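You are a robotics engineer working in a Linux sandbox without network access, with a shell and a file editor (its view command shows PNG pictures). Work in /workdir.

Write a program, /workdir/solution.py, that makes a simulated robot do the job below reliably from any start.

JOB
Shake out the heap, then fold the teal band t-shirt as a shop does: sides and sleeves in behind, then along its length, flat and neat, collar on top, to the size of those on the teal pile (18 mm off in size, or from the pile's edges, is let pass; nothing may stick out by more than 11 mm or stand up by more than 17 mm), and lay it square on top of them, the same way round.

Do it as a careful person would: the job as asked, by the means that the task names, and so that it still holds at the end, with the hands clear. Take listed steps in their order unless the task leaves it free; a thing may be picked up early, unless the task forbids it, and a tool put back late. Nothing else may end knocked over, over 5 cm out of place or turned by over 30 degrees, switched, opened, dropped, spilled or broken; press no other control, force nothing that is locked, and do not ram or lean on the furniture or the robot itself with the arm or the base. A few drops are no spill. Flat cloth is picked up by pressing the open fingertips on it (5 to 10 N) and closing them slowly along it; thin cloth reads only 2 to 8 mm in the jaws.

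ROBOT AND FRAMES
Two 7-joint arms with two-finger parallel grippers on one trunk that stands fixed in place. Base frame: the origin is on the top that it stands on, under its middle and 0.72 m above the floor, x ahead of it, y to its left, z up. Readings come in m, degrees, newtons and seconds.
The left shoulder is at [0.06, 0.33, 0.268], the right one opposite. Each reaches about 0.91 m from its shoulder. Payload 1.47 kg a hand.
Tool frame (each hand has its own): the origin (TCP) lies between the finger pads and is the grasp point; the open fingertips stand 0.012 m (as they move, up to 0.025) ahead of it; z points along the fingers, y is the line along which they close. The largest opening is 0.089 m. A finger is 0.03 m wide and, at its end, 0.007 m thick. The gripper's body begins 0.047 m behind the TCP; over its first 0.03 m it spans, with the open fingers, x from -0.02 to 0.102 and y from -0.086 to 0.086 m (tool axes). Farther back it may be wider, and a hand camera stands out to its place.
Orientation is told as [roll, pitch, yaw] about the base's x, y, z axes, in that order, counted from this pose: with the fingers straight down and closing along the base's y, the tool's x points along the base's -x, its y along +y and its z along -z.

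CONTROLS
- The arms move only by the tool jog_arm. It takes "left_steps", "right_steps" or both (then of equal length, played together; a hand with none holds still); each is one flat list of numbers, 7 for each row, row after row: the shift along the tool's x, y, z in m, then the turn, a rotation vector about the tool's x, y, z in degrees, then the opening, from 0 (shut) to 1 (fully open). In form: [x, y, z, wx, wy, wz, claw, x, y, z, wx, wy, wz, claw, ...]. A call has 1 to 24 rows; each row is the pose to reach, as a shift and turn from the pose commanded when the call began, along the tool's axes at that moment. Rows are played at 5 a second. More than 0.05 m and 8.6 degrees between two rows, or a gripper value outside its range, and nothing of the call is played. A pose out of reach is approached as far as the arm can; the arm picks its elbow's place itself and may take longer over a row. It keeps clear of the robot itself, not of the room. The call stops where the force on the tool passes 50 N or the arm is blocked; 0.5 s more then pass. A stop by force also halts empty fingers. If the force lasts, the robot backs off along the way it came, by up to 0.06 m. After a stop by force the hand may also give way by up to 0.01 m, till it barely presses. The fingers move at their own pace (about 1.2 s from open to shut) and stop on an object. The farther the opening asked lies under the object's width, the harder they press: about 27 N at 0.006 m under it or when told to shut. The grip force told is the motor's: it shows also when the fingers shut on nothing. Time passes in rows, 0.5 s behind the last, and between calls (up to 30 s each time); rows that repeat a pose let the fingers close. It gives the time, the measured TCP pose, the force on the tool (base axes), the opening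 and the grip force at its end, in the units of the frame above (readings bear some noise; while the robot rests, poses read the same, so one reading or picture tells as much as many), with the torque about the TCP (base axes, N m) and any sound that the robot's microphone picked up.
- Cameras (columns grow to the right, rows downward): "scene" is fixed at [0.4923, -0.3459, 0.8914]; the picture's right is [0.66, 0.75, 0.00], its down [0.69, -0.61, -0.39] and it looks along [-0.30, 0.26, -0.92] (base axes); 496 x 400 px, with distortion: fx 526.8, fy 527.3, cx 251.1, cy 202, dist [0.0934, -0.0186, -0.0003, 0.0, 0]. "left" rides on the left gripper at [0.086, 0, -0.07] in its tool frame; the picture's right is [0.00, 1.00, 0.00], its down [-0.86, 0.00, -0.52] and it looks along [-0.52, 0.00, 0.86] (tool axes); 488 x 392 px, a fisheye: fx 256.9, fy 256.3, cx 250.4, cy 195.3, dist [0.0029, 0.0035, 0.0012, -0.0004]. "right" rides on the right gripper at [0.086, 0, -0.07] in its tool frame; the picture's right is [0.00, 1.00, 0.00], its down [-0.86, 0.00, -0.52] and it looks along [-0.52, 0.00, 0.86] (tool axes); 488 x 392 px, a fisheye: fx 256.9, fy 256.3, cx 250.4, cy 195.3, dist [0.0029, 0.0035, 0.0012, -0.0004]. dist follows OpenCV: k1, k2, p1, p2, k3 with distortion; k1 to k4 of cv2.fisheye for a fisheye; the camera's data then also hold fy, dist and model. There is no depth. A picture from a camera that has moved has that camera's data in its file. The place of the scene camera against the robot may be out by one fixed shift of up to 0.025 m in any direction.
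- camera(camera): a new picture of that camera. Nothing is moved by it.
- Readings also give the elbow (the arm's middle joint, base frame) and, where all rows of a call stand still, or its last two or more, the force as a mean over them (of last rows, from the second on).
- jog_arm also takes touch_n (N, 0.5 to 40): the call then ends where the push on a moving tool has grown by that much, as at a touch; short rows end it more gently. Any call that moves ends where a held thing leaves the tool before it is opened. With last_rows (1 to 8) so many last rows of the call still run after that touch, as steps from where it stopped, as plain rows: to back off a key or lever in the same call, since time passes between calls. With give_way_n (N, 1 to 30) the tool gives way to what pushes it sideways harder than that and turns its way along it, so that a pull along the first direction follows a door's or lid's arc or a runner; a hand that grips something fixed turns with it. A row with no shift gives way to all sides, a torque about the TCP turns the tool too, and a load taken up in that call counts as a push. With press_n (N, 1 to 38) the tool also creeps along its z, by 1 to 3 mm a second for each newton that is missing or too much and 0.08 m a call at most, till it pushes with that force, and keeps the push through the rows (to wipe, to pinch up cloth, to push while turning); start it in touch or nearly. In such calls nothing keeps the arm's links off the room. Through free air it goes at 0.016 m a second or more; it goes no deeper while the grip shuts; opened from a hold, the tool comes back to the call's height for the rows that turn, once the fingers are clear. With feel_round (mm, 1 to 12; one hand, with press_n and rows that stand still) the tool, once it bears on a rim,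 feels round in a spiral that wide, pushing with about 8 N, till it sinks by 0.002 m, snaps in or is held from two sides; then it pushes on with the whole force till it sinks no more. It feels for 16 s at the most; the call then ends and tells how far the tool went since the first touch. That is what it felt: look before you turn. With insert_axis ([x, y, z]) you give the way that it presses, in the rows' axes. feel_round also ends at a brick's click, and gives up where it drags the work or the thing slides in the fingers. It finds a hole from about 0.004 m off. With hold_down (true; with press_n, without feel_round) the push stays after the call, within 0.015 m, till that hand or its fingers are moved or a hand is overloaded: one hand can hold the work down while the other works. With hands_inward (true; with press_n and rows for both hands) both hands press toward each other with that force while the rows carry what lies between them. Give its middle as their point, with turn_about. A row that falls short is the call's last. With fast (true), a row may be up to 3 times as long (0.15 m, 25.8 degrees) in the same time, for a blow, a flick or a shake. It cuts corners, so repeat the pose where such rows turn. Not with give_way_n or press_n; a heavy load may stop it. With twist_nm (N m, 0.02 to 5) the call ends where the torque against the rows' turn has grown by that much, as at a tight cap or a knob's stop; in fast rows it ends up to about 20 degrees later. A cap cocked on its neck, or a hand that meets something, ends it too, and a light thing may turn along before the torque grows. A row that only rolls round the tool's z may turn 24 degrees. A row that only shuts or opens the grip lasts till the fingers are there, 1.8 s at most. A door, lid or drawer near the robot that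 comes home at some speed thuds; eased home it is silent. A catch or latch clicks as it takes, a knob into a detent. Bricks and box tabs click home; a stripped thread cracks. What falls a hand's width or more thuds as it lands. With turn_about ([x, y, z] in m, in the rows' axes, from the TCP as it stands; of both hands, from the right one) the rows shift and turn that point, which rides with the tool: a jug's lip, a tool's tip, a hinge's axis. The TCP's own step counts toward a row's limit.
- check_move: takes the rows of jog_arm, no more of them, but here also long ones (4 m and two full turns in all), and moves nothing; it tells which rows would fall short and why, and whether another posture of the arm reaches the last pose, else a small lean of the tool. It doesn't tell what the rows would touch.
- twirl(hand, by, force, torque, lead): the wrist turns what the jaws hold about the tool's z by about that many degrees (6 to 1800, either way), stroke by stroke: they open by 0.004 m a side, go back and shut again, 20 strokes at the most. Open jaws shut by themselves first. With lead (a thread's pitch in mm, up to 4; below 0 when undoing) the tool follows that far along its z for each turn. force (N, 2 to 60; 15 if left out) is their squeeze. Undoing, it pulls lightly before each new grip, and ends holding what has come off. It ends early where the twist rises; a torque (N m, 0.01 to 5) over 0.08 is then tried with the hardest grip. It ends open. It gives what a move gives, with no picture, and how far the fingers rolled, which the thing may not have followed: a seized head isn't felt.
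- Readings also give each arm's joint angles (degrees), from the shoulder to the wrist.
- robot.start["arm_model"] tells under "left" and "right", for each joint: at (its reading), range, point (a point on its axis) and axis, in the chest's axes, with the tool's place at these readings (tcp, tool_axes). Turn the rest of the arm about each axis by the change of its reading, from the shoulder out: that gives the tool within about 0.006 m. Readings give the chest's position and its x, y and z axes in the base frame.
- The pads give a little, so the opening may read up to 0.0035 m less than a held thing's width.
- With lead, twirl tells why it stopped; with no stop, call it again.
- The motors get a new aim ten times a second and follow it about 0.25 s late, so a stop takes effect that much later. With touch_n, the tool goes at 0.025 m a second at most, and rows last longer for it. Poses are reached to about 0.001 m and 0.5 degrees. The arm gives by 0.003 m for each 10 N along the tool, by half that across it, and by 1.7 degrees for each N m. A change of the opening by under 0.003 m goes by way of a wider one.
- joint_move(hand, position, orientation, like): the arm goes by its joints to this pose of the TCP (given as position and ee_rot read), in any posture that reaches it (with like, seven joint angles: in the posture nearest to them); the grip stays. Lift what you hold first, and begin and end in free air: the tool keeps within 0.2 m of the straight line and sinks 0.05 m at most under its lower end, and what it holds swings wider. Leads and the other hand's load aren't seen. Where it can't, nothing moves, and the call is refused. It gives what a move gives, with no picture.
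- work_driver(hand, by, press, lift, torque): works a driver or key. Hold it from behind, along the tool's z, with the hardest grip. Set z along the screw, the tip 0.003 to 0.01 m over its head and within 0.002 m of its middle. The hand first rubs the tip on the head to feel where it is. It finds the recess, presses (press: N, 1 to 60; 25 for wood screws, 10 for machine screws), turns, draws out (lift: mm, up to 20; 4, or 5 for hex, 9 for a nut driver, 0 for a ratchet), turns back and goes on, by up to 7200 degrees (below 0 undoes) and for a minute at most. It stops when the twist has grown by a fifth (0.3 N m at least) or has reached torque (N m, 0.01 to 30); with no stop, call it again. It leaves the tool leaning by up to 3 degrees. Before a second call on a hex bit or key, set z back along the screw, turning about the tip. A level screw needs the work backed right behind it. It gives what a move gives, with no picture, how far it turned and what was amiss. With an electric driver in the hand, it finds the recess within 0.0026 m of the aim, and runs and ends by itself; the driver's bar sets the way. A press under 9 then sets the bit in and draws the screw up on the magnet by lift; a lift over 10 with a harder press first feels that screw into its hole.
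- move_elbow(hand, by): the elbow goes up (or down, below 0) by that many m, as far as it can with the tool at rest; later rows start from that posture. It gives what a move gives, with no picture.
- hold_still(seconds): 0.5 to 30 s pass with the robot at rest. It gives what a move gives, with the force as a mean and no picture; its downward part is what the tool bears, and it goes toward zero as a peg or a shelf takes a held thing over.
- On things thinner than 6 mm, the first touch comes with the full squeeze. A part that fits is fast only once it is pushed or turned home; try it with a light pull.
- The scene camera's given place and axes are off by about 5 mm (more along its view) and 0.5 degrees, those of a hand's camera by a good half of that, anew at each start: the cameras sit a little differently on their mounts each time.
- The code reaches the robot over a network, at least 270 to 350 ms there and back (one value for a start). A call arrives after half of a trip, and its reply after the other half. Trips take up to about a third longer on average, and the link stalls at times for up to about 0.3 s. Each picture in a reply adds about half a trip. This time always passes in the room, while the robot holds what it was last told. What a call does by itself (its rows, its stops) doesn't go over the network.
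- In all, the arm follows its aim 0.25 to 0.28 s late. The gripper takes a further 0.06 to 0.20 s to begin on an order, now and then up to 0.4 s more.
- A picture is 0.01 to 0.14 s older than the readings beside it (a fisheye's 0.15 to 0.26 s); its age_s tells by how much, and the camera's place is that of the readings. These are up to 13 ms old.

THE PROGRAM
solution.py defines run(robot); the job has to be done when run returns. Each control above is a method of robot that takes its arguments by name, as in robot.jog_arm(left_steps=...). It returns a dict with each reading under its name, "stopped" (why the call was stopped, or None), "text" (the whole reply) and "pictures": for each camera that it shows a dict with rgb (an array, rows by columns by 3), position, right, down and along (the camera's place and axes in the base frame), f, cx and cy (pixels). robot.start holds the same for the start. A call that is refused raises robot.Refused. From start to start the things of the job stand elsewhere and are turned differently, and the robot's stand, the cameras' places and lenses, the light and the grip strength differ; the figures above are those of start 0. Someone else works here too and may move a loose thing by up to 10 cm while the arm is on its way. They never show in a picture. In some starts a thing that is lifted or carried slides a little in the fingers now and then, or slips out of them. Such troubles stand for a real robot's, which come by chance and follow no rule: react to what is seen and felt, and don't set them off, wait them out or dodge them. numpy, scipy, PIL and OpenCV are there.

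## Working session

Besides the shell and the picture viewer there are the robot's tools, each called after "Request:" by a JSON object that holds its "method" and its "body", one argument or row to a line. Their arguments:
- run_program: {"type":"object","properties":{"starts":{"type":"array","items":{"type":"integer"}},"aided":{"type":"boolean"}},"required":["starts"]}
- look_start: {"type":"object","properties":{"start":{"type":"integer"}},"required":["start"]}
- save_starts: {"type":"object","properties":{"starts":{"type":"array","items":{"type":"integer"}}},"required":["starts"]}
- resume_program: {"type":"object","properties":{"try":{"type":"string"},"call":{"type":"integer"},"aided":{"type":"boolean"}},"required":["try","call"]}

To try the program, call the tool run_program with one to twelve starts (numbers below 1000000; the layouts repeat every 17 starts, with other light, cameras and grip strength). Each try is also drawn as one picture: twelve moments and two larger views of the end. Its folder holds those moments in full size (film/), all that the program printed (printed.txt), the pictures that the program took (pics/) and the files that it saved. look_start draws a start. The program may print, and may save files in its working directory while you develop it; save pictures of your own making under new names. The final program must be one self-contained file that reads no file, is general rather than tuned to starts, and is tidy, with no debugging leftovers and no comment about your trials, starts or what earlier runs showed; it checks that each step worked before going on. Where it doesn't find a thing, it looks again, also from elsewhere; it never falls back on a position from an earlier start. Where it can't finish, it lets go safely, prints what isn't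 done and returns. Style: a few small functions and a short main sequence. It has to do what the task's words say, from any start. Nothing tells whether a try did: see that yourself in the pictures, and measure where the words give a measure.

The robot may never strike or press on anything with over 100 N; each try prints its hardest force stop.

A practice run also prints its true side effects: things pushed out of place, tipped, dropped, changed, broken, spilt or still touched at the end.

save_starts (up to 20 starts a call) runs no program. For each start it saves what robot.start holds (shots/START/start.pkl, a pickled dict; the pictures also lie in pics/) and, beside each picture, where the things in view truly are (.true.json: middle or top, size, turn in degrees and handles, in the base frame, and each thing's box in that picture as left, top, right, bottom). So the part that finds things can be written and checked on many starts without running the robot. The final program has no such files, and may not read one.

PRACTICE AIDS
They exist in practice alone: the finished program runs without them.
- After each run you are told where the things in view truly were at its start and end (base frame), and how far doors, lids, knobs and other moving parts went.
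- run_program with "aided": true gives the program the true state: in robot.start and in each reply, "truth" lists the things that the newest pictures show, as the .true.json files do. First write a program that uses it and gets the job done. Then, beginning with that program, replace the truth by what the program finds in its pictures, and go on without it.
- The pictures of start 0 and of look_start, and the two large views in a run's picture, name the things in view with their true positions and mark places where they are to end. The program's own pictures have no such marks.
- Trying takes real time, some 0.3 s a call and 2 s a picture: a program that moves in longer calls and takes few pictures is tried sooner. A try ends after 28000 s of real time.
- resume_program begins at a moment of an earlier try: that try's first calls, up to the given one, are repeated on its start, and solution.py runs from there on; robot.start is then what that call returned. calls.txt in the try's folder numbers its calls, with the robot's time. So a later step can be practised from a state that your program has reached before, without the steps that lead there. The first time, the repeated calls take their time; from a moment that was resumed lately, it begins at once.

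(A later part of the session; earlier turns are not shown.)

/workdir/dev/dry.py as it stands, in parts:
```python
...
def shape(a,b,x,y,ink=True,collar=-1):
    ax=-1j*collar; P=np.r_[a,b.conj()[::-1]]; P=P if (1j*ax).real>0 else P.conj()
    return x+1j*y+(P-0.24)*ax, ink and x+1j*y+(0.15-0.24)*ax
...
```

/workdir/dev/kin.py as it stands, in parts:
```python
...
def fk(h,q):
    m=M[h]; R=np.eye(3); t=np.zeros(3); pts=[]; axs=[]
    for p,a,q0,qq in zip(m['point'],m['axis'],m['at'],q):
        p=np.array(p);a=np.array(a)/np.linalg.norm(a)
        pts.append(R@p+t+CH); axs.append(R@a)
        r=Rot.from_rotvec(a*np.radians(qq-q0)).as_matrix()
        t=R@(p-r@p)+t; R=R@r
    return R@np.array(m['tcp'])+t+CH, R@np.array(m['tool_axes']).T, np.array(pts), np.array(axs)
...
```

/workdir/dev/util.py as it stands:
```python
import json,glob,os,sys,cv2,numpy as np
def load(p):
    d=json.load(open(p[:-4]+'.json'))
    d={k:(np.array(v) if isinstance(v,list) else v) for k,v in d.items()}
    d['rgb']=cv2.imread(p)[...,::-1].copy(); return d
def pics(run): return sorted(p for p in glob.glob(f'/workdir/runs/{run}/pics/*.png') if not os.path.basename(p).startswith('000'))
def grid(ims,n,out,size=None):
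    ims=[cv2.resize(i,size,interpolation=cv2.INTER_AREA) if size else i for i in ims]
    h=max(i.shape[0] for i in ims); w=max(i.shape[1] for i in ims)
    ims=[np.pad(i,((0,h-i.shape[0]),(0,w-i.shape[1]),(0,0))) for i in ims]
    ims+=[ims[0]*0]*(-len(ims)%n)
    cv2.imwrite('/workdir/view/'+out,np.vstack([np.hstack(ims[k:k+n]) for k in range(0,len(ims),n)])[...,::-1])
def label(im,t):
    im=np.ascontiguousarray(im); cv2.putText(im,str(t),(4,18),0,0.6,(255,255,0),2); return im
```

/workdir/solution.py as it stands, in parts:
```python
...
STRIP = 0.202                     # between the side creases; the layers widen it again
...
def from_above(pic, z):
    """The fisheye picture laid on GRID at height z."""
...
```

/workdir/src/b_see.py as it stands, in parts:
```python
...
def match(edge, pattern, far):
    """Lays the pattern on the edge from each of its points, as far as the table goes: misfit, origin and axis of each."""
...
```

View /workdir/view/a.png

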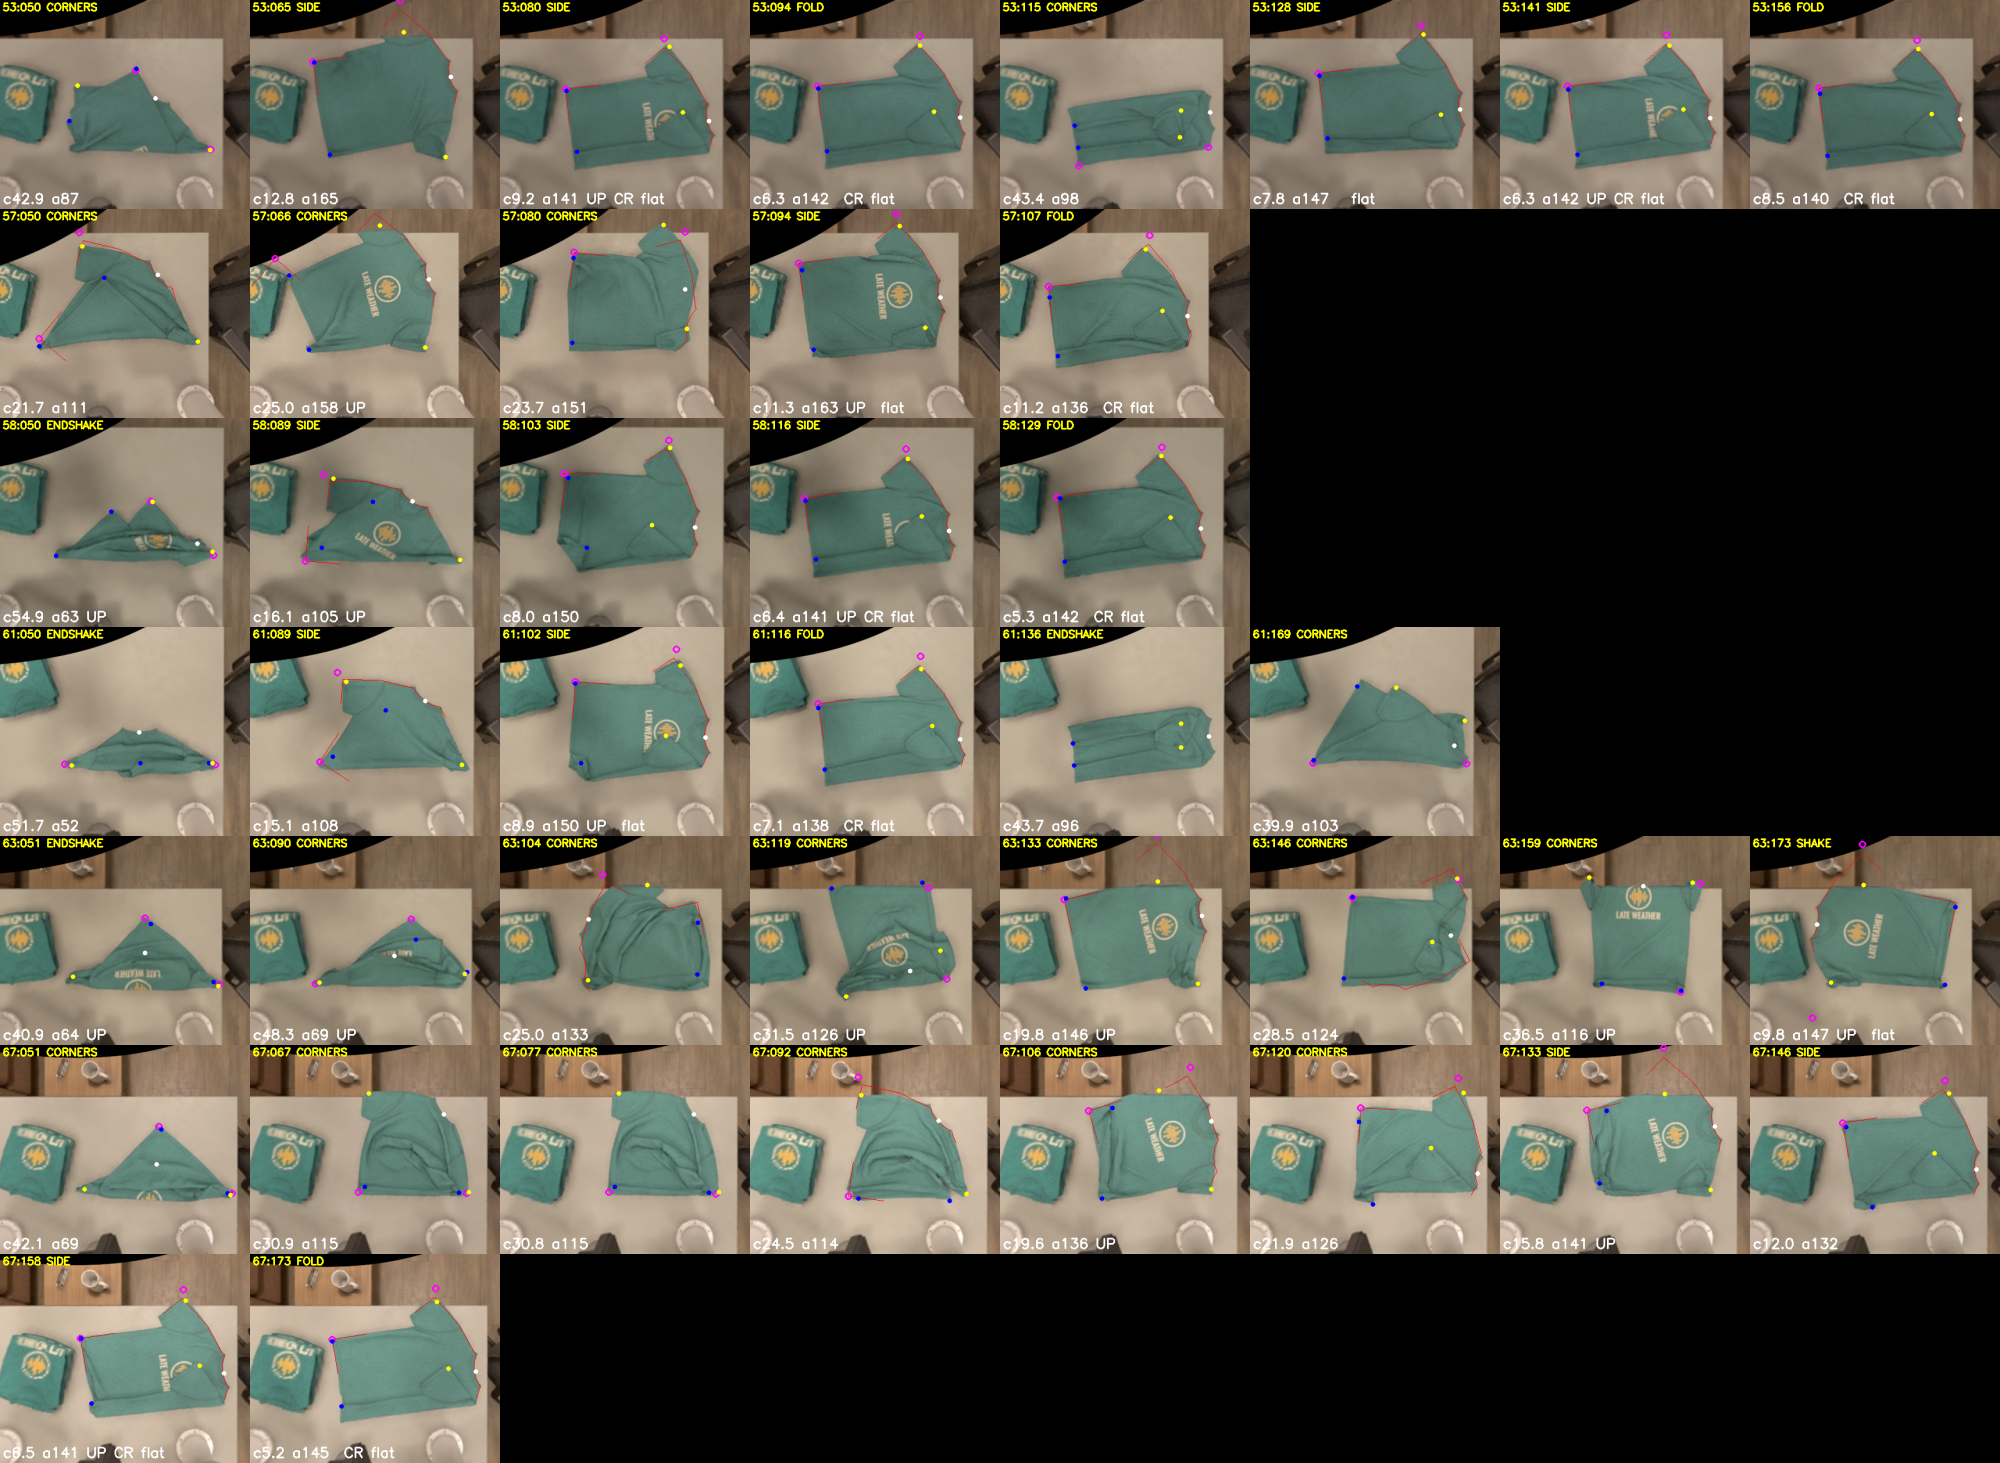

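```bash
cd /workdir/dev; cat > pinches.py <<'EOF'
import sys,re,glob; sys.path[:0]=['/workdir/dev']
import numpy as np, kin
rx=re.compile(r'([LR]) (\[[^\]]*\]) F(\[[^\]]*\]) w([\d.-]+) q(\[[^\]]*\])')
def pinches(*runs):
    out=[]
    for d in sorted(d for r in runs for d in glob.glob(f'/workdir/runs/{r}_start*')):
        last={}; act=''; prevpress=-9
        try: L=open(d+'/log.txt').read().split('\n')
        except: continue
        for l in L:
            if re.match('[A-Z]{3,}',l) and not l.startswith(('SEEN','SETB')): act=l.split()[0]
            m=re.search(r't=(\S+) #(\d+)',l)
            for h,p,F,w,q in rx.findall(l):
                p,F,q=map(eval,(p,F,q))
                if 'press_n' in l and h in last:
                    _,R,_,_=kin.fk({'L':'left','R':'right'}[h],np.array(q,float))
                    ty,tx=np.degrees(np.arcsin(R[2,1])),np.degrees(np.arcsin(R[2,0]))
                    low=p[2]+0.0245*R[2,2]-0.015*abs(R[2,0])-0.004*abs(R[2,1])
                    out.append(dict(run=d.split('/')[-1],n=int(m[2]),act=act,h=h,p=p,z0=last[h][0][2],F=F[2],w=float(w),ty=ty,tx=tx,low=low,dt=float(m[1])-last[h][1],retry=int(m[2])-prevpress==2,w0=last[h][2]))
                if m: last[h]=(p,float(m[1]),float(w))
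            if 'press_n' in l: prevpress=int(m[2])
    return out
if __name__=='__main__':
    P=pinches(*sys.argv[1:])
    print(len(P),sum(p['w']<1 for p in P))
    for lo,hi in ((0,3),(3,6),(6,10),(10,15),(15,20),(20,30),(30,60)):
        for name,c in (('F>3',lambda p:p['F']>3),('F<3',lambda p:p['F']<=3)):
            Q=[p for p in P if lo<=abs(p['ty'])<hi and c(p) and not p['retry']]
            print(f'ty {lo}-{hi} {name}: n {len(Q)} fail {sum(p["w"]<1 for p in Q)}',end=' | ')
        print()
    for p in P:
        if p['w']<1 or p['retry']: print(p['run'],p['n'],p['act'],p['h'],np.round(p['p'],3),'drop %.0f low %.1f F%.1f w%.1f ty%.0f tx%.0f dt%.1f'%(1e3*(p['z0']-p['p'][2]),p['low']*1e3,p['F'],p['w'],p['ty'],p['tx'],p['dt']),'retry' if p['retry'] else '')
EOF
python3 pinches.py 020 021 022 023 | awk 'NR<=8 || !/023_start(56|59|62|55)/'
```

```text
349 79
ty 0-3 F>3: n 245 fail 6 | ty 0-3 F<3: n 12 fail 12 | 
ty 3-6 F>3: n 10 fail 0 | ty 3-6 F<3: n 2 fail 2 | 
ty 6-10 F>3: n 10 fail 0 | ty 6-10 F<3: n 0 fail 0 | 
ty 10-15 F>3: n 11 fail 5 | ty 10-15 F<3: n 1 fail 1 | 
ty 15-20 F>3: n 4 fail 4 | ty 15-20 F<3: n 5 fail 5 | 
ty 20-30 F>3: n 1 fail 1 | ty 20-30 F<3: n 3 fail 3 | 
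ty 30-60 F>3: n 1 fail 1 | ty 30-60 F<3: n 2 fail 2 | 
022_start35 52 TURN R [0.632 0.029 0.026] drop 9 low 1.9 F7.4 w0.1 ty-1 tx-0 dt2.2 
022_start35 54 TURN R [0.633 0.027 0.027] drop 5 low 2.3 F6.1 w3.4 ty1 tx1 dt3.4 retry
022_start39 52 TURN R [0.623 0.096 0.027] drop 12 low 1.9 F6.8 w0.0 ty-0 tx2 dt2.4 
022_start39 54 TURN R [0.622 0.096 0.027] drop 7 low 2.3 F6.0 w3.5 ty1 tx2 dt3.2 retry
023_start51 49 ENDSHAKE R [ 0.365 -0.369  0.026] drop 12 low 2.0 F11.5 w0.0 ty-0 tx-0 dt2.6 
023_start51 51 ENDSHAKE R [ 0.364 -0.368  0.027] drop 9 low 2.7 F7.2 w3.7 ty-0 tx0 dt6.3 retry
023_start51 81 CORNERS L [ 0.533 -0.268  0.028] drop 13 low 1.6 F7.3 w0.1 ty-13 tx-5 dt3.2 
023_start51 83 CORNERS L [ 0.531 -0.262  0.028] drop 7 low 1.5 F6.6 w0.1 ty-14 tx-6 dt2.8 retry
023_start51 95 SHAKE L [ 0.391 -0.134  0.038] drop 10 low 13.1 F-0.1 w0.1 ty-0 tx0 dt2.2 
023_start51 97 SHAKE L [ 0.391 -0.134  0.038] drop 8 low 12.9 F-0.4 w0.1 ty-0 tx0 dt2.3 retry
023_start51 107 CORNERS L [ 0.531 -0.282  0.029] drop 8 low 2.2 F6.5 w0.7 ty-17 tx-9 dt3.0 
023_start51 109 CORNERS L [ 0.531 -0.279  0.03 ] drop 6 low 3.9 F-0.2 w0.1 ty-16 tx-9 dt2.2 retry
023_start52 39 CORNERS L [ 0.554 -0.247  0.028] drop 11 low 1.6 F6.0 w0.1 ty-14 tx-6 dt2.6 
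023_start52 41 CORNERS L [ 0.549 -0.246  0.029] drop 6 low 2.7 F0.0 w0.0 ty-14 tx-7 dt2.2 retry
023_start52 52 CORNERS L [ 0.558 -0.265  0.028] drop 11 low 1.2 F5.6 w0.2 ty-16 tx-8 dt3.0 
023_start52 54 CORNERS L [ 0.554 -0.264  0.031] drop 8 low 4.7 F-1.0 w0.0 ty-17 tx-9 dt2.2 retry
023_start52 66 SHAKE L [ 0.415 -0.13   0.035] drop 8 low 10.8 F0.3 w0.0 ty-0 tx0 dt2.0 
023_start52 68 SHAKE L [ 0.416 -0.13   0.036] drop 9 low 12.0 F-0.3 w0.0 ty-0 tx0 dt2.2 retry
023_start52 78 CORNERS L [ 0.561 -0.28   0.03 ] drop 12 low 3.6 F-1.1 w0.0 ty-20 tx-11 dt2.4 
023_start52 80 CORNERS L [ 0.555 -0.28   0.033] drop 12 low 6.4 F-0.5 w0.0 ty-20 tx-11 dt2.2 retry
023_start52 92 SHAKE L [ 0.415 -0.138  0.036] drop 7 low 11.9 F0.4 w0.3 ty1 tx0 dt2.5 
023_start52 94 SHAKE L [ 0.416 -0.138  0.037] drop 8 low 12.8 F-0.5 w0.2 ty-0 tx0 dt2.2 retry
023_start52 104 CORNERS L [ 0.555 -0.284  0.029] drop 11 low 1.7 F0.5 w0.1 ty-19 tx-12 dt2.6 
023_start52 106 CORNERS L [ 0.553 -0.282  0.034] drop 9 low 7.5 F-1.0 w0.0 ty-20 tx-12 dt2.2 retry
023_start52 118 SHAKE L [ 0.418 -0.143  0.038] drop 7 low 13.9 F0.9 w0.2 ty0 tx0 dt2.0 
023_start52 120 SHAKE L [ 0.416 -0.142  0.036] drop 8 low 11.9 F-0.2 w0.0 ty0 tx0 dt2.2 retry
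023_start53 77 STRIP L [ 0.399 -0.362  0.035] drop 7 low 8.8 F-0.4 w0.0 ty17 tx6 dt2.1 
023_start53 77 STRIP R [ 0.24  -0.375  0.031] drop 10 low 3.2 F-0.1 w0.0 ty-4 tx-13 dt2.1 
023_start53 79 STRIP L [ 0.401 -0.364  0.036] drop 10 low 9.5 F0.0 w0.1 ty18 tx7 dt2.3 retry
023_start53 79 STRIP R [ 0.243 -0.375  0.032] drop 9 low 4.4 F-0.8 w0.0 ty-5 tx-13 dt2.3 retry
023_start53 110 SIDE R [ 0.439 -0.327  0.031] drop 9 low 6.3 F-0.4 w0.0 ty-1 tx0 dt2.3 
023_start53 112 SIDE R [ 0.438 -0.324  0.028] drop 4 low 3.0 F8.1 w4.9 ty1 tx-0 dt6.3 retry
023_start58 106 STRIP L [ 0.437 -0.32   0.037] drop 6 low 10.8 F5.1 w0.0 ty14 tx5 dt2.5 
023_start58 108 STRIP L [ 0.429 -0.323  0.039] drop 1 low 13.2 F4.8 w0.0 ty12 tx6 dt2.3 retry
023_start61 95 STRIP L [ 0.437 -0.352  0.028] drop 14 low 2.1 F2.2 w0.0 ty19 tx8 dt2.7 
023_start61 95 STRIP R [ 0.276 -0.377  0.028] drop 10 low 2.3 F7.9 w0.1 ty-2 tx-5 dt2.7 
023_start61 97 STRIP L [ 0.438 -0.353  0.028] drop 14 low 1.8 F0.6 w0.0 ty19 tx8 dt2.9 retry
023_start61 97 STRIP R [ 0.278 -0.377  0.028] drop 9 low 2.2 F7.5 w0.1 ty-2 tx-4 dt2.9 retry
023_start63 141 SHAKE L [ 0.391 -0.085  0.035] drop 7 low 10.8 F0.2 w0.2 ty-0 tx-1 dt2.3 
023_start63 143 SHAKE L [ 0.391 -0.083  0.037] drop 8 low 12.1 F0.1 w0.4 ty0 tx0 dt2.2 retry
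023_start67 124 SIDE R [ 0.435 -0.378  0.026] drop 12 low 1.7 F7.8 w0.0 ty0 tx0 dt6.2 
023_start67 126 SIDE R [ 0.434 -0.377  0.027] drop 5 low 2.3 F8.3 w4.4 ty1 tx-0 dt6.3 retry
023_start67 143 STRIP L [ 0.404 -0.411  0.038] drop 9 low 12.7 F-0.3 w0.1 ty32 tx9 dt2.2 
023_start67 143 STRIP R [ 0.248 -0.425  0.032] drop 7 low 5.5 F-0.5 w0.0 ty-4 tx-7 dt2.2 
023_start67 145 STRIP L [ 0.407 -0.415  0.033] drop 13 low 8.4 F1.0 w0.1 ty32 tx9 dt2.8 retry
023_start67 145 STRIP R [ 0.249 -0.425  0.027] drop 12 low 1.2 F8.2 w0.0 ty-5 tx-6 dt2.8 retry
```

```bash
cd /workdir/dev; cat kin.py; python3 - <<'EOF'
import sys,pickle; sys.path[:0]=['/workdir/dev','/workdir']
import numpy as np, kin
st=pickle.load(open('/workdir/shots/0/start.pkl','rb'))
m=st['arm_model']['left']
for j in (m['joints'] if isinstance(m,dict) and 'joints' in m else []): print(j)
for q4 in (0,10,20,30,40,50,58,70):
    p,R,pts,_=kin.fk('left',np.array([0,0,0,q4,0,70,0.]))
    print(q4,[round(np.linalg.norm(pts[k]-pts[1]),4) for k in (3,4,5,6)])
from pinches import pinches
P=pinches('019','020','021','022','023')
for p in P:
    if p['w']>1 and (abs(p['ty'])>5 or abs(p['tx'])>9): print(p['run'],p['act'],p['h'],np.round(p['p'],3),'F%.1f w%.1f ty%.0f tx%.0f'%(p['F'],p['w'],p['ty'],p['tx']))
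EOF
```

```text
import pickle,numpy as np
from scipy.spatial.transform import Rotation as Rot
from scipy.optimize import least_squares
M=pickle.load(open('/workdir/shots/0/start.pkl','rb'))['arm_model']
CH=np.array([0,0,0.268])
def fk(h,q):
    m=M[h]; R=np.eye(3); t=np.zeros(3); pts=[]; axs=[]
    for p,a,q0,qq in zip(m['point'],m['axis'],m['at'],q):
        p=np.array(p);a=np.array(a)/np.linalg.norm(a)
        pts.append(R@p+t+CH); axs.append(R@a)
        r=Rot.from_rotvec(a*np.radians(qq-q0)).as_matrix()
        t=R@(p-r@p)+t; R=R@r
    return R@np.array(m['tcp'])+t+CH, R@np.array(m['tool_axes']).T, np.array(pts), np.array(axs)
def ik(h,p,rot,q0,w=0.002):
    lim=np.array(M[h]['range'])
    def f(q):
        a,R,_,_=fk(h,q)
        return np.r_[(a-p)*10,Rot.from_matrix(R@rot.as_matrix().T).as_rotvec()*3,np.radians(q-q0)*w*10]
    r=least_squares(f,np.clip(q0,lim[:,0]+1,lim[:,1]-1),bounds=(lim[:,0],lim[:,1]),x_scale=50,max_nfev=60)
    return r.x,np.linalg.norm(r.fun[:3])/10,np.degrees(np.linalg.norm(r.fun[3:6])/3)
if __name__=='__main__':
    np.set_printoptions(precision=3,suppress=True)
    for h in M:
        for q in [[0,0,0,90,0,90,0],[30,0,0,90,0,90,0],[0,0,0,90,0,90,30],[0,0,0,90,0,60,0],[0,0,0,90,0,0,0],[0,20,0,90,0,90,0],[0,0,0,60,0,90,0]]:
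            p,R,pts,_=fk(h,q); print(h,q,p,'x',R[:,0],'z',R[:,2],'elbow',pts[3],'wrist',pts[5])
    print(fk('right',[115.1, -11.9, -91.3, 67.6, 1.3, 139.4, -152.7])[0], fk('left',[109.4, -104.8, -21.7, 112.4, -55.2, 130.1, -175.1])[0])
0 [np.float64(0.2977), np.float64(0.636), np.float64(0.636), np.float64(0.7411)]
10 [np.float64(0.2977), np.float64(0.6448), np.float64(0.6448), np.float64(0.7448)]
20 [np.float64(0.2977), np.float64(0.6486), np.float64(0.6486), np.float64(0.743)]
30 [np.float64(0.2977), np.float64(0.6476), np.float64(0.6476), np.float64(0.7358)]
40 [np.float64(0.2977), np.float64(0.6417), np.float64(0.6417), np.float64(0.7233)]
50 [np.float64(0.2977), np.float64(0.6309), np.float64(0.6309), np.float64(0.7055)]
58 [np.float64(0.2977), np.float64(0.6189), np.float64(0.6189), np.float64(0.6875)]
70 [np.float64(0.2977), np.float64(0.5952), np.float64(0.5952), np.float64(0.6547)]
021_start1 STRIP L [ 0.444 -0.297  0.032] F6.8 w2.7 ty9 tx3
022_start34 STRIP L [ 0.41  -0.328  0.029] F6.9 w2.1 ty11 tx4
022_start34 STRIP R [ 0.251 -0.35   0.03 ] F6.7 w1.7 ty-3 tx-12
022_start36 CORNERS R [ 0.24  -0.39   0.028] F6.5 w2.7 ty-13 tx-5
022_start47 STRIP R [ 0.266 -0.28   0.03 ] F8.2 w6.3 ty1 tx-9
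022_start48 CORNERS R [ 0.276 -0.346  0.03 ] F6.7 w3.5 ty-7 tx-4
022_start50 CORNERS R [ 0.239 -0.42   0.032] F7.0 w5.9 ty-9 tx5
022_start50 CORNERS R [ 0.235 -0.438  0.031] F6.9 w7.1 ty-7 tx6
022_start50 CORNERS R [ 0.232 -0.438  0.032] F6.7 w6.2 ty-8 tx5
022_start50 CORNERS R [ 0.239 -0.44   0.031] F8.4 w6.8 ty-8 tx6
022_start50 CORNERS R [ 0.244 -0.44   0.03 ] F7.0 w7.3 ty-7 tx4
023_start51 CORNERS R [ 0.24  -0.348  0.03 ] F8.1 w4.7 ty-6 tx-14
023_start51 CORNERS R [ 0.236 -0.335  0.031] F6.7 w7.2 ty-3 tx-15
023_start52 CORNERS R [ 0.256 -0.331  0.032] F6.6 w5.7 ty-3 tx-12
023_start52 CORNERS R [ 0.257 -0.328  0.031] F7.7 w7.3 ty-2 tx-10
023_start52 CORNERS R [ 0.248 -0.334  0.031] F5.4 w7.8 ty-2 tx-12
023_start52 CORNERS R [ 0.255 -0.327  0.031] F6.6 w8.3 ty-1 tx-11
023_start53 CORNERS R [ 0.22  -0.375  0.028] F6.4 w2.1 ty-14 tx-8
023_start53 CORNERS R [ 0.247 -0.362  0.028] F8.8 w2.2 ty-10 tx3
023_start53 STRIP L [ 0.402 -0.35   0.031] F7.0 w1.6 ty15 tx5
023_start53 STRIP R [ 0.246 -0.372  0.03 ] F8.4 w1.7 ty-4 tx-11
023_start55 CORNERS R [ 0.229 -0.431  0.03 ] F7.7 w2.3 ty-6 tx-7
023_start55 CORNERS R [ 0.23  -0.436  0.029] F7.8 w2.7 ty-7 tx-7
023_start56 CORNERS R [ 0.259 -0.31   0.032] F6.1 w6.9 ty-2 tx-11
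023_start56 CORNERS R [ 0.255 -0.308  0.032] F7.5 w8.0 ty1 tx-12
023_start56 CORNERS R [ 0.255 -0.304  0.031] F8.4 w8.3 ty0 tx-11
023_start56 CORNERS R [ 0.258 -0.311  0.031] F6.2 w8.2 ty1 tx-12
023_start59 CORNERS R [ 0.255 -0.312  0.032] F7.3 w3.4 ty-2 tx-12
023_start59 CORNERS R [ 0.246 -0.328  0.032] F6.2 w3.2 ty-3 tx-13
023_start59 CORNERS R [ 0.246 -0.342  0.03 ] F5.4 w1.9 ty-4 tx-14
023_start59 CORNERS R [ 0.25  -0.323  0.032] F6.4 w3.9 ty-1 tx-14
023_start62 CORNERS R [ 0.232 -0.353  0.031] F6.5 w3.6 ty-5 tx-14
023_start62 CORNERS R [ 0.229 -0.361  0.03 ] F7.8 w4.5 ty-4 tx-14
023_start67 CORNERS R [ 0.235 -0.438  0.031] F7.7 w3.9 ty-9 tx-1
023_start67 CORNERS R [ 0.246 -0.392  0.029] F6.8 w3.3 ty-11 tx4
```

```bash
cd /workdir; for s in 53 57; do grep -E "^ROOM" runs/023_start$s/log.txt; tac runs/023_start$s/log.txt | sed '/^STRIP/q' | tac | cut -c1-290 | grep -v camera; done; cd dev; cat > fin.py <<'EOF'
import sys,re; sys.path[:0]=['/workdir/dev','/workdir']
from util import *
import solution as S
def px(z): c=(S.CORNER-z)/S.CELL; return np.array([c.imag,c.real]).T
ims=[]
for s in sys.argv[2:]:
    run=f'{sys.argv[1]}_start{s}'; ps=pics(run); k=-1; row=[]; pile=None
    for l in open(f'/workdir/runs/{run}/log.txt'):
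        if ' camera ' in l: k+=1
        if l.startswith('  pile'): pile=eval(l[7:])
        m=re.match(r'(STRIP|PACKET|STACK) (\{.*?\})',l)
        if m:
            b=eval(m[2]); z={'STRIP':.007,'PACKET':.016,'STACK':.055}[m[1]]; x,y=px(b['centre']).astype(int); w=135 if m[1]=='STRIP' else 85
            for kk in ([k-1,k] if m[1]=='STACK' else [k]):
                im=(255*(S.from_above(load(ps[kk]),z)/255.)**0.7).astype('u1'); im=cv2.resize(im[y-85:y+85,x-w:x+w],None,fx=2.5,fy=2.5,interpolation=cv2.INTER_CUBIC)
                for bb,col in [(b,(255,0,0))]+([(pile,(255,255,255))] if m[1]=='STACK' else []):
                    c=np.array([1+1j,1-1j,-1-1j,-1+1j])/2; c=bb['centre']+bb['axis']*(c.real*bb['length']+1j*c.imag*bb['width'])
                    cv2.polylines(im,[((px(c)-[x-w,y-85]+.3)*2.5).astype('i4')],1,col,1)
                if m[1]=='STRIP' and row: ims.append(np.hstack(row)); row=[]
                row.append(label(im,'%s %s %.0fx%.0f'%(s,m[1],b['length']*1e3,b['width']*1e3)))
    if row: ims.append(np.hstack(row))
if not os.environ.get('ALL'): ims=[i for i in ims if i.shape[1]>700]
grid(ims,1,'a.png')
EOF
python3 fin.py 023 53 57
```

```text
ROOM far=0.6000 right=-0.4300 middle=-0.1488 {'centre': (0.3741+0.26j), 'axis': (0.9703-0.2419j), 'length': 0.244, 'width': 0.215}
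STRIP {'centre': (0.2914-0.147j), 'axis': (-0.1478+0.989j), 'length': 0.4725, 'width': 0.2001} beyond 0.0082 fill 0.979 [195, 203, 197, 195, 197, 196, 195]
  [3762] t=381.3 #128 jog_arm 23   L [0.4, -0.3457, 0.0383] F[-0.5, 0.0, 0.7] w41.0 q[59, 62, 8, 57, -10, 46, 76] R [0.2473, -0.3728, 0.04] F[0.8, 0.3, 0.5] w39.5 q[-41, -26, 35, 173, 22, 44, -37]
  [3788] t=384.4 #129 jog_arm 3 {'press_n': 8}  L [0.402, -0.3499, 0.0307] F[-0.5, 2.6, 7.0] w1.6 q[59, 64, 8, 55, -10, 46, 76] R [0.2462, -0.3724, 0.0297] F[-0.9, -1.2, 8.4] w1.7 q[-41, -23, 36, 173, 22, 40, -36]
  [3863] t=388.5 #130 jog_arm 16   L [0.3396, 0.051, 0.0391] F[-0.5, 0.0, 0.0] w1.6 q[18, 6, 29, 152, 74, 12, -17] R [0.1832, 0.021, 0.0443] F[0.6, -1.4, 0.3] w1.7 q[-27, -30, 102, 143, 41, 44, 33]
  [3881] t=391.1 #131 jog_arm 5   L [0.3579, 0.0661, 0.0999] F[1.0, 0.4, 0.1] w35.4 q[14, -8, 26, 153, 54, 24, 0] R [0.1609, 0.0287, 0.1035] F[-0.9, -0.8, 0.7] w35.7 q[-9, -31, 83, 141, 36, 54, 39]
  [3885] t=394.4 #132 jog_arm 12   L [0.2969, 0.3277, 0.4239] F[-0.5, -0.6, 1.0] w88.9 q[3, -52, -1, 127, -1, 93, 2] R [0.2522, -0.0601, 0.353] F[0.7, 0.1, -0.9] w88.8 q[20, -45, 22, 134, 20, 75, -19]
     truth {'centre': [0.279, -0.056, 0.013], 'corners': [[0.196, -0.169, 0.01], [0.387, -0.147, 0.025], [0.358, 0.103, 0.013], [0.159, 0.071, 0.007]], 'top_z': 0.039, 'own_corners': [[0.209, 0.072, 0.007], [0.307, 0.085, 0.01], [0.257, -0.11, 0.012], [0.322, -0.039, 0.024]], 'lies_open': 
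PACKET {'centre': (0.2741-0.0367j), 'axis': (0.1219-0.9925j), 'length': 0.2506, 'width': 0.2095} beyond 0.0011 fill 0.985 [202, 205, 208, 209, 211, 210, 205]
  [3889] t=396.4 #134 jog_arm 2   L [0.3387, 0.2649, 0.4247] F[0.9, 0.5, 0.5] w88.9 q[9, -45, 2, 125, 2, 86, -2]
     truth {'centre': [0.279, -0.056, 0.013], 'corners': [[0.196, -0.169, 0.01], [0.387, -0.147, 0.025], [0.358, 0.103, 0.013], [0.159, 0.071, 0.007]], 'top_z': 0.039, 'own_corners': [[0.209, 0.072, 0.007], [0.307, 0.085, 0.01], [0.257, -0.11, 0.012], [0.322, -0.039, 0.024]], 'lies_open': 
  pile {'centre': (0.3743+0.2599j), 'axis': (0.9703-0.2419j), 'length': 0.244, 'width': 0.215}
  [3902] t=401.1 #136 jog_arm 16   L [0.3641, 0.0381, 0.0278] F[-0.9, 1.4, 6.5] w54.4 q[31, 15, 11, 135, 3, 34, -44] R [0.1676, 0.0165, 0.0269] F[-0.3, -0.5, 1.6] w54.2 q[12, 9, 59, 151, -33, 25, 4]
  [3998] t=408.8 #137 jog_arm 10   L [0.3653, 0.0399, 0.0285] F[-1.5, 0.7, 12.0] w6.2 q[26, 19, 13, 128, 11, 45, -53] R [0.1701, 0.0181, 0.029] F[4.5, 0.6, 9.4] w6.2 q[23, 7, 52, 151, -53, 28, 26]
  [4021] t=410.7 #138 jog_arm 5   L [0.3624, 0.0012, 0.1226] F[-1.0, 0.7, -0.6] w2.8 q[35, 4, 12, 130, -1, 46, -34] R [0.1781, -0.024, 0.1236] F[1.1, 0.6, -0.5] w5.3 q[21, -27, 49, 153, 27, 48, -49]
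  [4094] t=415.7 #139 jog_arm 21   L [0.4922, 0.3295, 0.2822] F[0.2, 0.0, -0.9] w2.8 q[10, -9, -9, 117, -2, 72, -10] R [0.4532, 0.1509, 0.2827] F[0.4, 0.9, -1.8] w4.8 q[33, 34, 29, 65, -16, 85, -110]
  [4153] t=419.1 #140 jog_arm 12   L [0.3278, 0.3637, 0.0778] F[1.4, -0.4, -0.1] w2.8 q[5, -24, -14, 168, -11, 36, -11] R [0.2915, 0.1832, 0.0778] F[0.0, 0.6, 0.8] w4.8 q[39, 32, 30, 104, -20, 49, -90]
  [4178] t=421.7 #141 jog_arm 5   L [0.3329, 0.3942, 0.1393] F[0.5, -0.1, -0.5] w36.0 q[2, -33, -16, 161, -12, 51, -15] R [0.2851, 0.1513, 0.1388] F[0.2, 0.8, 0.2] w36.0 q[34, 20, 34, 110, -14, 54, -94]
  [4181] t=426.0 #142 jog_arm 17   L [0.3342, 0.3938, 0.2938] F[0.0, -0.7, 1.2] w36.0 q[3, -40, -12, 140, -8, 80, -16] R [0.358, -0.1475, 0.2933] F[0.7, 0.0, 0.4] w36.0 q[9, -27, 18, 130, 8, 75, -8]
PAT
  [4212] t=431.8 #143 jog_arm 24   L [0.412, 0.2518, 0.0855] F[-0.2, 0.1, 0.4] w39.5 q[14, -6, -2, 150, -1, 36, -1]
  [4248] t=436.9 #144 jog_arm 21   L [0.3283, 0.199, 0.1183] F[0.1, -0.3, -0.2] w39.5 q[23, -24, 3, 160, 1, 44, 11]
  [4250] t=439.3 #145 jog_arm 8   L [0.3559, 0.3291, 0.343] F[0.6, 0.6, 0.5] w88.8 q[12, -48, -8, 140, -7, 74, 7]
     truth {'centre': [0.393, 0.246, 0.053], 'corners': [[0.445, 0.119, 0.051], [0.518, 0.31, 0.05], [0.273, 0.392, 0.039], [0.237, 0.177, 0.043]], 'top_z': 0.077, 'own_corners': [[0.247, 0.229, 0.049], [0.267, 0.341, 0.051], [0.436, 0.21, 0.051], [0.405, 0.276, 0.056]], 'lies_open': 0.3, 
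  [4254] t=442.4 #147 jog_arm 4   L [0.3271, 0.2078, 0.344] F[-0.5, 0.6, 0.2] w88.8 q[26, -48, -1, 141, -1, 74, 0]
     truth {'centre': [0.393, 0.246, 0.053], 'corners': [[0.445, 0.119, 0.051], [0.518, 0.31, 0.05], [0.273, 0.392, 0.039], [0.237, 0.177, 0.043]], 'top_z': 0.077, 'own_corners': [[0.247, 0.229, 0.049], [0.267, 0.341, 0.051], [0.436, 0.21, 0.051], [0.405, 0.276, 0.056]], 'lies_open': 0.3, 
STACK {'centre': (0.3672+0.2487j), 'axis': (0.9483-0.3173j), 'length': 0.2498, 'width': 0.2142} beyond 0.0013 fill 0.948 [202, 212, 214, 214, 214, 210, 204]
SETBACK the shirt does not lie square on the pile
  [4258] t=445.2 #149 jog_arm 2   L [0.3158, 0.2131, 0.3822] F[-0.3, -0.7, -0.8] w35.5 q[26, -49, 0, 135, -1, 81, 0]
  [4259] t=446.5 #150 jog_arm 2   R [0.3559, -0.1468, 0.3327] F[0.1, -0.6, -0.4] w36.0 q[9, -27, 18, 124, 8, 82, -7]
  [4262] t=450.1 #151 jog_arm 10   L [0.2951, 0.3291, 0.4227] F[-0.4, -0.3, 0.4] w88.7 q[14, -52, -6, 127, -7, 94, 9] R [0.2954, -0.4955, 0.4224] F[0.1, 0.1, 0.1] w88.8 q[-20, -46, -8, 126, -8, 86, 8]
  [4263] t=451.4 #152 joint_move    L [0.2954, 0.33, 0.4247] F[-0.6, 0.2, 1.0] w88.7 q[0, -52, 0, 127, 0, 94, 0]
  [4264] t=453.6 #153 joint_move    R [0.2954, -0.4965, 0.424] F[-0.5, 0.2, 0.7] w88.8 q[-34, -45, -1, 126, -1, 85, 0]
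ROOM far=0.6500 right=-0.3800 middle=-0.0704 {'centre': (0.4296+0.3408j), 'axis': (0.9636-0.2672j), 'length': 0.244, 'width': 0.215}
STRIP {'centre': (0.3307-0.0735j), 'axis': (-0.1478+0.989j), 'length': 0.4671, 'width': 0.2028} beyond 0.0081 fill 0.985 [197, 201, 201, 202, 201, 202, 198]
  [2848] t=270.6 #87 jog_arm 22   L [0.4494, -0.2721, 0.0335] F[9.7, 4.5, 1.0] w39.6 q[45, 63, 22, 56, -22, 59, 75] R [0.282, -0.2983, 0.0352] F[-10.5, -4.5, -1.6] w39.8 q[-107, 86, 95, 168, -82, 89, 52]
  [2892] t=273.1 #88 jog_arm 3 {'press_n': 8}  L [0.45, -0.2746, 0.0301] F[7.0, 5.7, 8.1] w2.6 q[46, 64, 22, 56, -22, 59, 75] R [0.2828, -0.2982, 0.0305] F[-7.3, -3.8, 8.3] w4.0 q[-108, 86, 93, 168, -84, 88, 52]
  [2981] t=277.1 #89 jog_arm 16   L [0.3716, 0.1227, 0.0419] F[0.1, -0.3, 0.5] w1.9 q[-13, 2, 45, 154, 67, 18, -23] R [0.219, 0.0941, 0.0414] F[0.6, -0.7, 1.9] w3.9 q[0, 66, 82, 121, -70, 77, 106]
  [3039] t=280.1 #90 jog_arm 5   L [0.3881, 0.1368, 0.1029] F[-0.1, 1.0, -0.1] w36.0 q[-16, -13, 41, 153, 56, 34, -13] R [0.199, 0.1048, 0.0985] F[-0.1, 0.9, -0.3] w35.5 q[1, 63, 89, 118, -63, 82, 106]
  [3049] t=283.7 #91 jog_arm 11   L [0.2938, 0.3291, 0.4213] F[-0.7, 0.1, 0.2] w88.2 q[-11, -53, 5, 128, 6, 94, -7] R [0.2999, 0.0166, 0.3471] F[-0.4, -0.6, -0.9] w88.9 q[-24, 71, 130, 116, -62, 105, 48]
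     truth {'centre': [0.312, 0.033, 0.015], 'corners': [[0.21, -0.061, 0.005], [0.419, -0.053, 0.017], [0.406, 0.182, 0.012], [0.201, 0.174, 0.009]], 'top_z': 0.048, 'own_corners': [[0.245, 0.166, 0.007], [0.371, 0.17, 0.011], [0.294, -0.021, 0.012], [0.348, 0.044, 0.019]], 'lies_open': 0
PACKET {'centre': (0.3092+0.0558j), 'axis': (0.0436-0.999j), 'length': 0.2414, 'width': 0.2206} beyond 0.0014 fill 0.984 [207, 214, 218, 221, 223, 221, 215]
  [3054] t=285.8 #93 jog_arm 3   L [0.3936, 0.3396, 0.424] F[-0.4, 0.1, -0.1] w88.2 q[-12, -37, 6, 121, 6, 82, -5]
     truth {'centre': [0.312, 0.033, 0.015], 'corners': [[0.21, -0.061, 0.005], [0.419, -0.053, 0.017], [0.406, 0.182, 0.012], [0.201, 0.174, 0.009]], 'top_z': 0.048, 'own_corners': [[0.245, 0.166, 0.007], [0.371, 0.17, 0.011], [0.294, -0.021, 0.012], [0.348, 0.044, 0.019]], 'lies_open': 0
  pile {'centre': (0.4299+0.3421j), 'axis': (0.9681-0.2504j), 'length': 0.244, 'width': 0.215}
  [3076] t=290.9 #95 jog_arm 18   L [0.4112, 0.1188, 0.0281] F[-0.2, 0.3, 1.5] w53.5 q[14, 14, 15, 137, 0, 34, -58] R [0.201, 0.1113, 0.0266] F[0.1, 0.3, 4.4] w54.3 q[1, 79, 87, 125, -88, 84, 32]
  [3205] t=298.9 #96 jog_arm 10   L [0.4103, 0.1188, 0.0278] F[-2.0, 0.1, 3.9] w4.2 q[11, 20, 16, 128, 4, 48, -64] R [0.2015, 0.1128, 0.0297] F[2.0, 0.0, 7.6] w4.1 q[5, 74, 86, 127, -93, 88, 39]
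  [3233] t=301.0 #97 jog_arm 5   L [0.4077, 0.079, 0.1245] F[-0.9, 0.9, -0.3] w4.2 q[18, 1, 18, 135, 0, 44, -52] R [0.2099, 0.0716, 0.1252] F[-0.4, 0.9, 0.0] w3.4 q[-10, 77, 102, 128, -73, 91, 26]
  [3290] t=306.4 #98 jog_arm 22   L [0.5489, 0.4163, 0.284] F[-0.8, 0.1, -1.0] w4.2 q[-5, 4, -5, 103, 1, 73, -22] R [0.5057, 0.2239, 0.2856] F[0.2, 0.5, -0.2] w3.4 q[21, 71, 102, 52, -88, 98, -94]
  [3328] t=309.9 #99 jog_arm 12   L [0.3901, 0.4488, 0.0793] F[0.3, -0.1, 0.7] w4.2 q[-10, -7, -10, 152, -2, 34, -30] R [0.3484, 0.2603, 0.0779] F[0.5, -0.2, 0.0] w3.4 q[25, 87, 95, 69, -89, 96, -74]
  [3349] t=312.4 #100 jog_arm 5   L [0.3969, 0.4801, 0.1385] F[-0.4, 0.8, 0.1] w35.9 q[-12, -12, -12, 145, -3, 47, -33] R [0.3425, 0.2289, 0.1402] F[-0.3, 0.1, -0.4] w35.4 q[19, 83, 100, 77, -85, 101, -71]
  [3353] t=316.5 #101 jog_arm 16   L [0.396, 0.4794, 0.2937] F[0.0, -0.9, -0.4] w35.9 q[-12, -22, -10, 127, -4, 74, -32] R [0.3591, -0.0694, 0.296] F[-0.2, 0.1, 0.6] w35.4 q[-36, 73, 124, 116, -58, 111, 51]
PAT
  [3387] t=322.2 #102 jog_arm 24   L [0.4682, 0.3326, 0.087] F[-0.6, 0.0, 0.2] w40.2 q[0, 2, 0, 141, 0, 37, -15]
  [3431] t=327.4 #103 jog_arm 21   L [0.3855, 0.2811, 0.1195] F[-0.2, -0.3, -0.5] w40.2 q[5, -18, 4, 154, 2, 43, -8]
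  [3434] t=329.9 #104 jog_arm 8   L [0.4131, 0.4047, 0.3441] F[0.4, -0.3, -1.0] w88.7 q[-9, -34, -3, 133, -1, 68, 1]
     truth {'centre': [0.462, 0.333, 0.053], 'corners': [[0.508, 0.208, 0.055], [0.572, 0.411, 0.049], [0.335, 0.475, 0.046], [0.295, 0.269, 0.052]], 'top_z': 0.085, 'own_corners': [[0.309, 0.317, 0.049], [0.337, 0.443, 0.052], [0.491, 0.316, 0.046], [0.486, 0.318, 0.059]], 'lies_open': 0.
  [3439] t=333.0 #106 jog_arm 4   L [0.3761, 0.281, 0.3441] F[-0.3, -0.8, -0.6] w88.7 q[2, -43, 4, 138, 4, 71, -4]
     truth {'centre': [0.462, 0.333, 0.053], 'corners': [[0.508, 0.208, 0.055], [0.572, 0.411, 0.049], [0.335, 0.475, 0.046], [0.295, 0.269, 0.052]], 'top_z': 0.085, 'own_corners': [[0.309, 0.317, 0.049], [0.337, 0.443, 0.052], [0.491, 0.316, 0.046], [0.486, 0.318, 0.059]], 'lies_open': 0.
STACK {'centre': (0.4383+0.3372j), 'axis': (0.9724-0.2334j), 'length': 0.249, 'width': 0.2296} beyond 0.0025 fill 0.953 [213, 224, 230, 230, 230, 228, 206]
DONE
```

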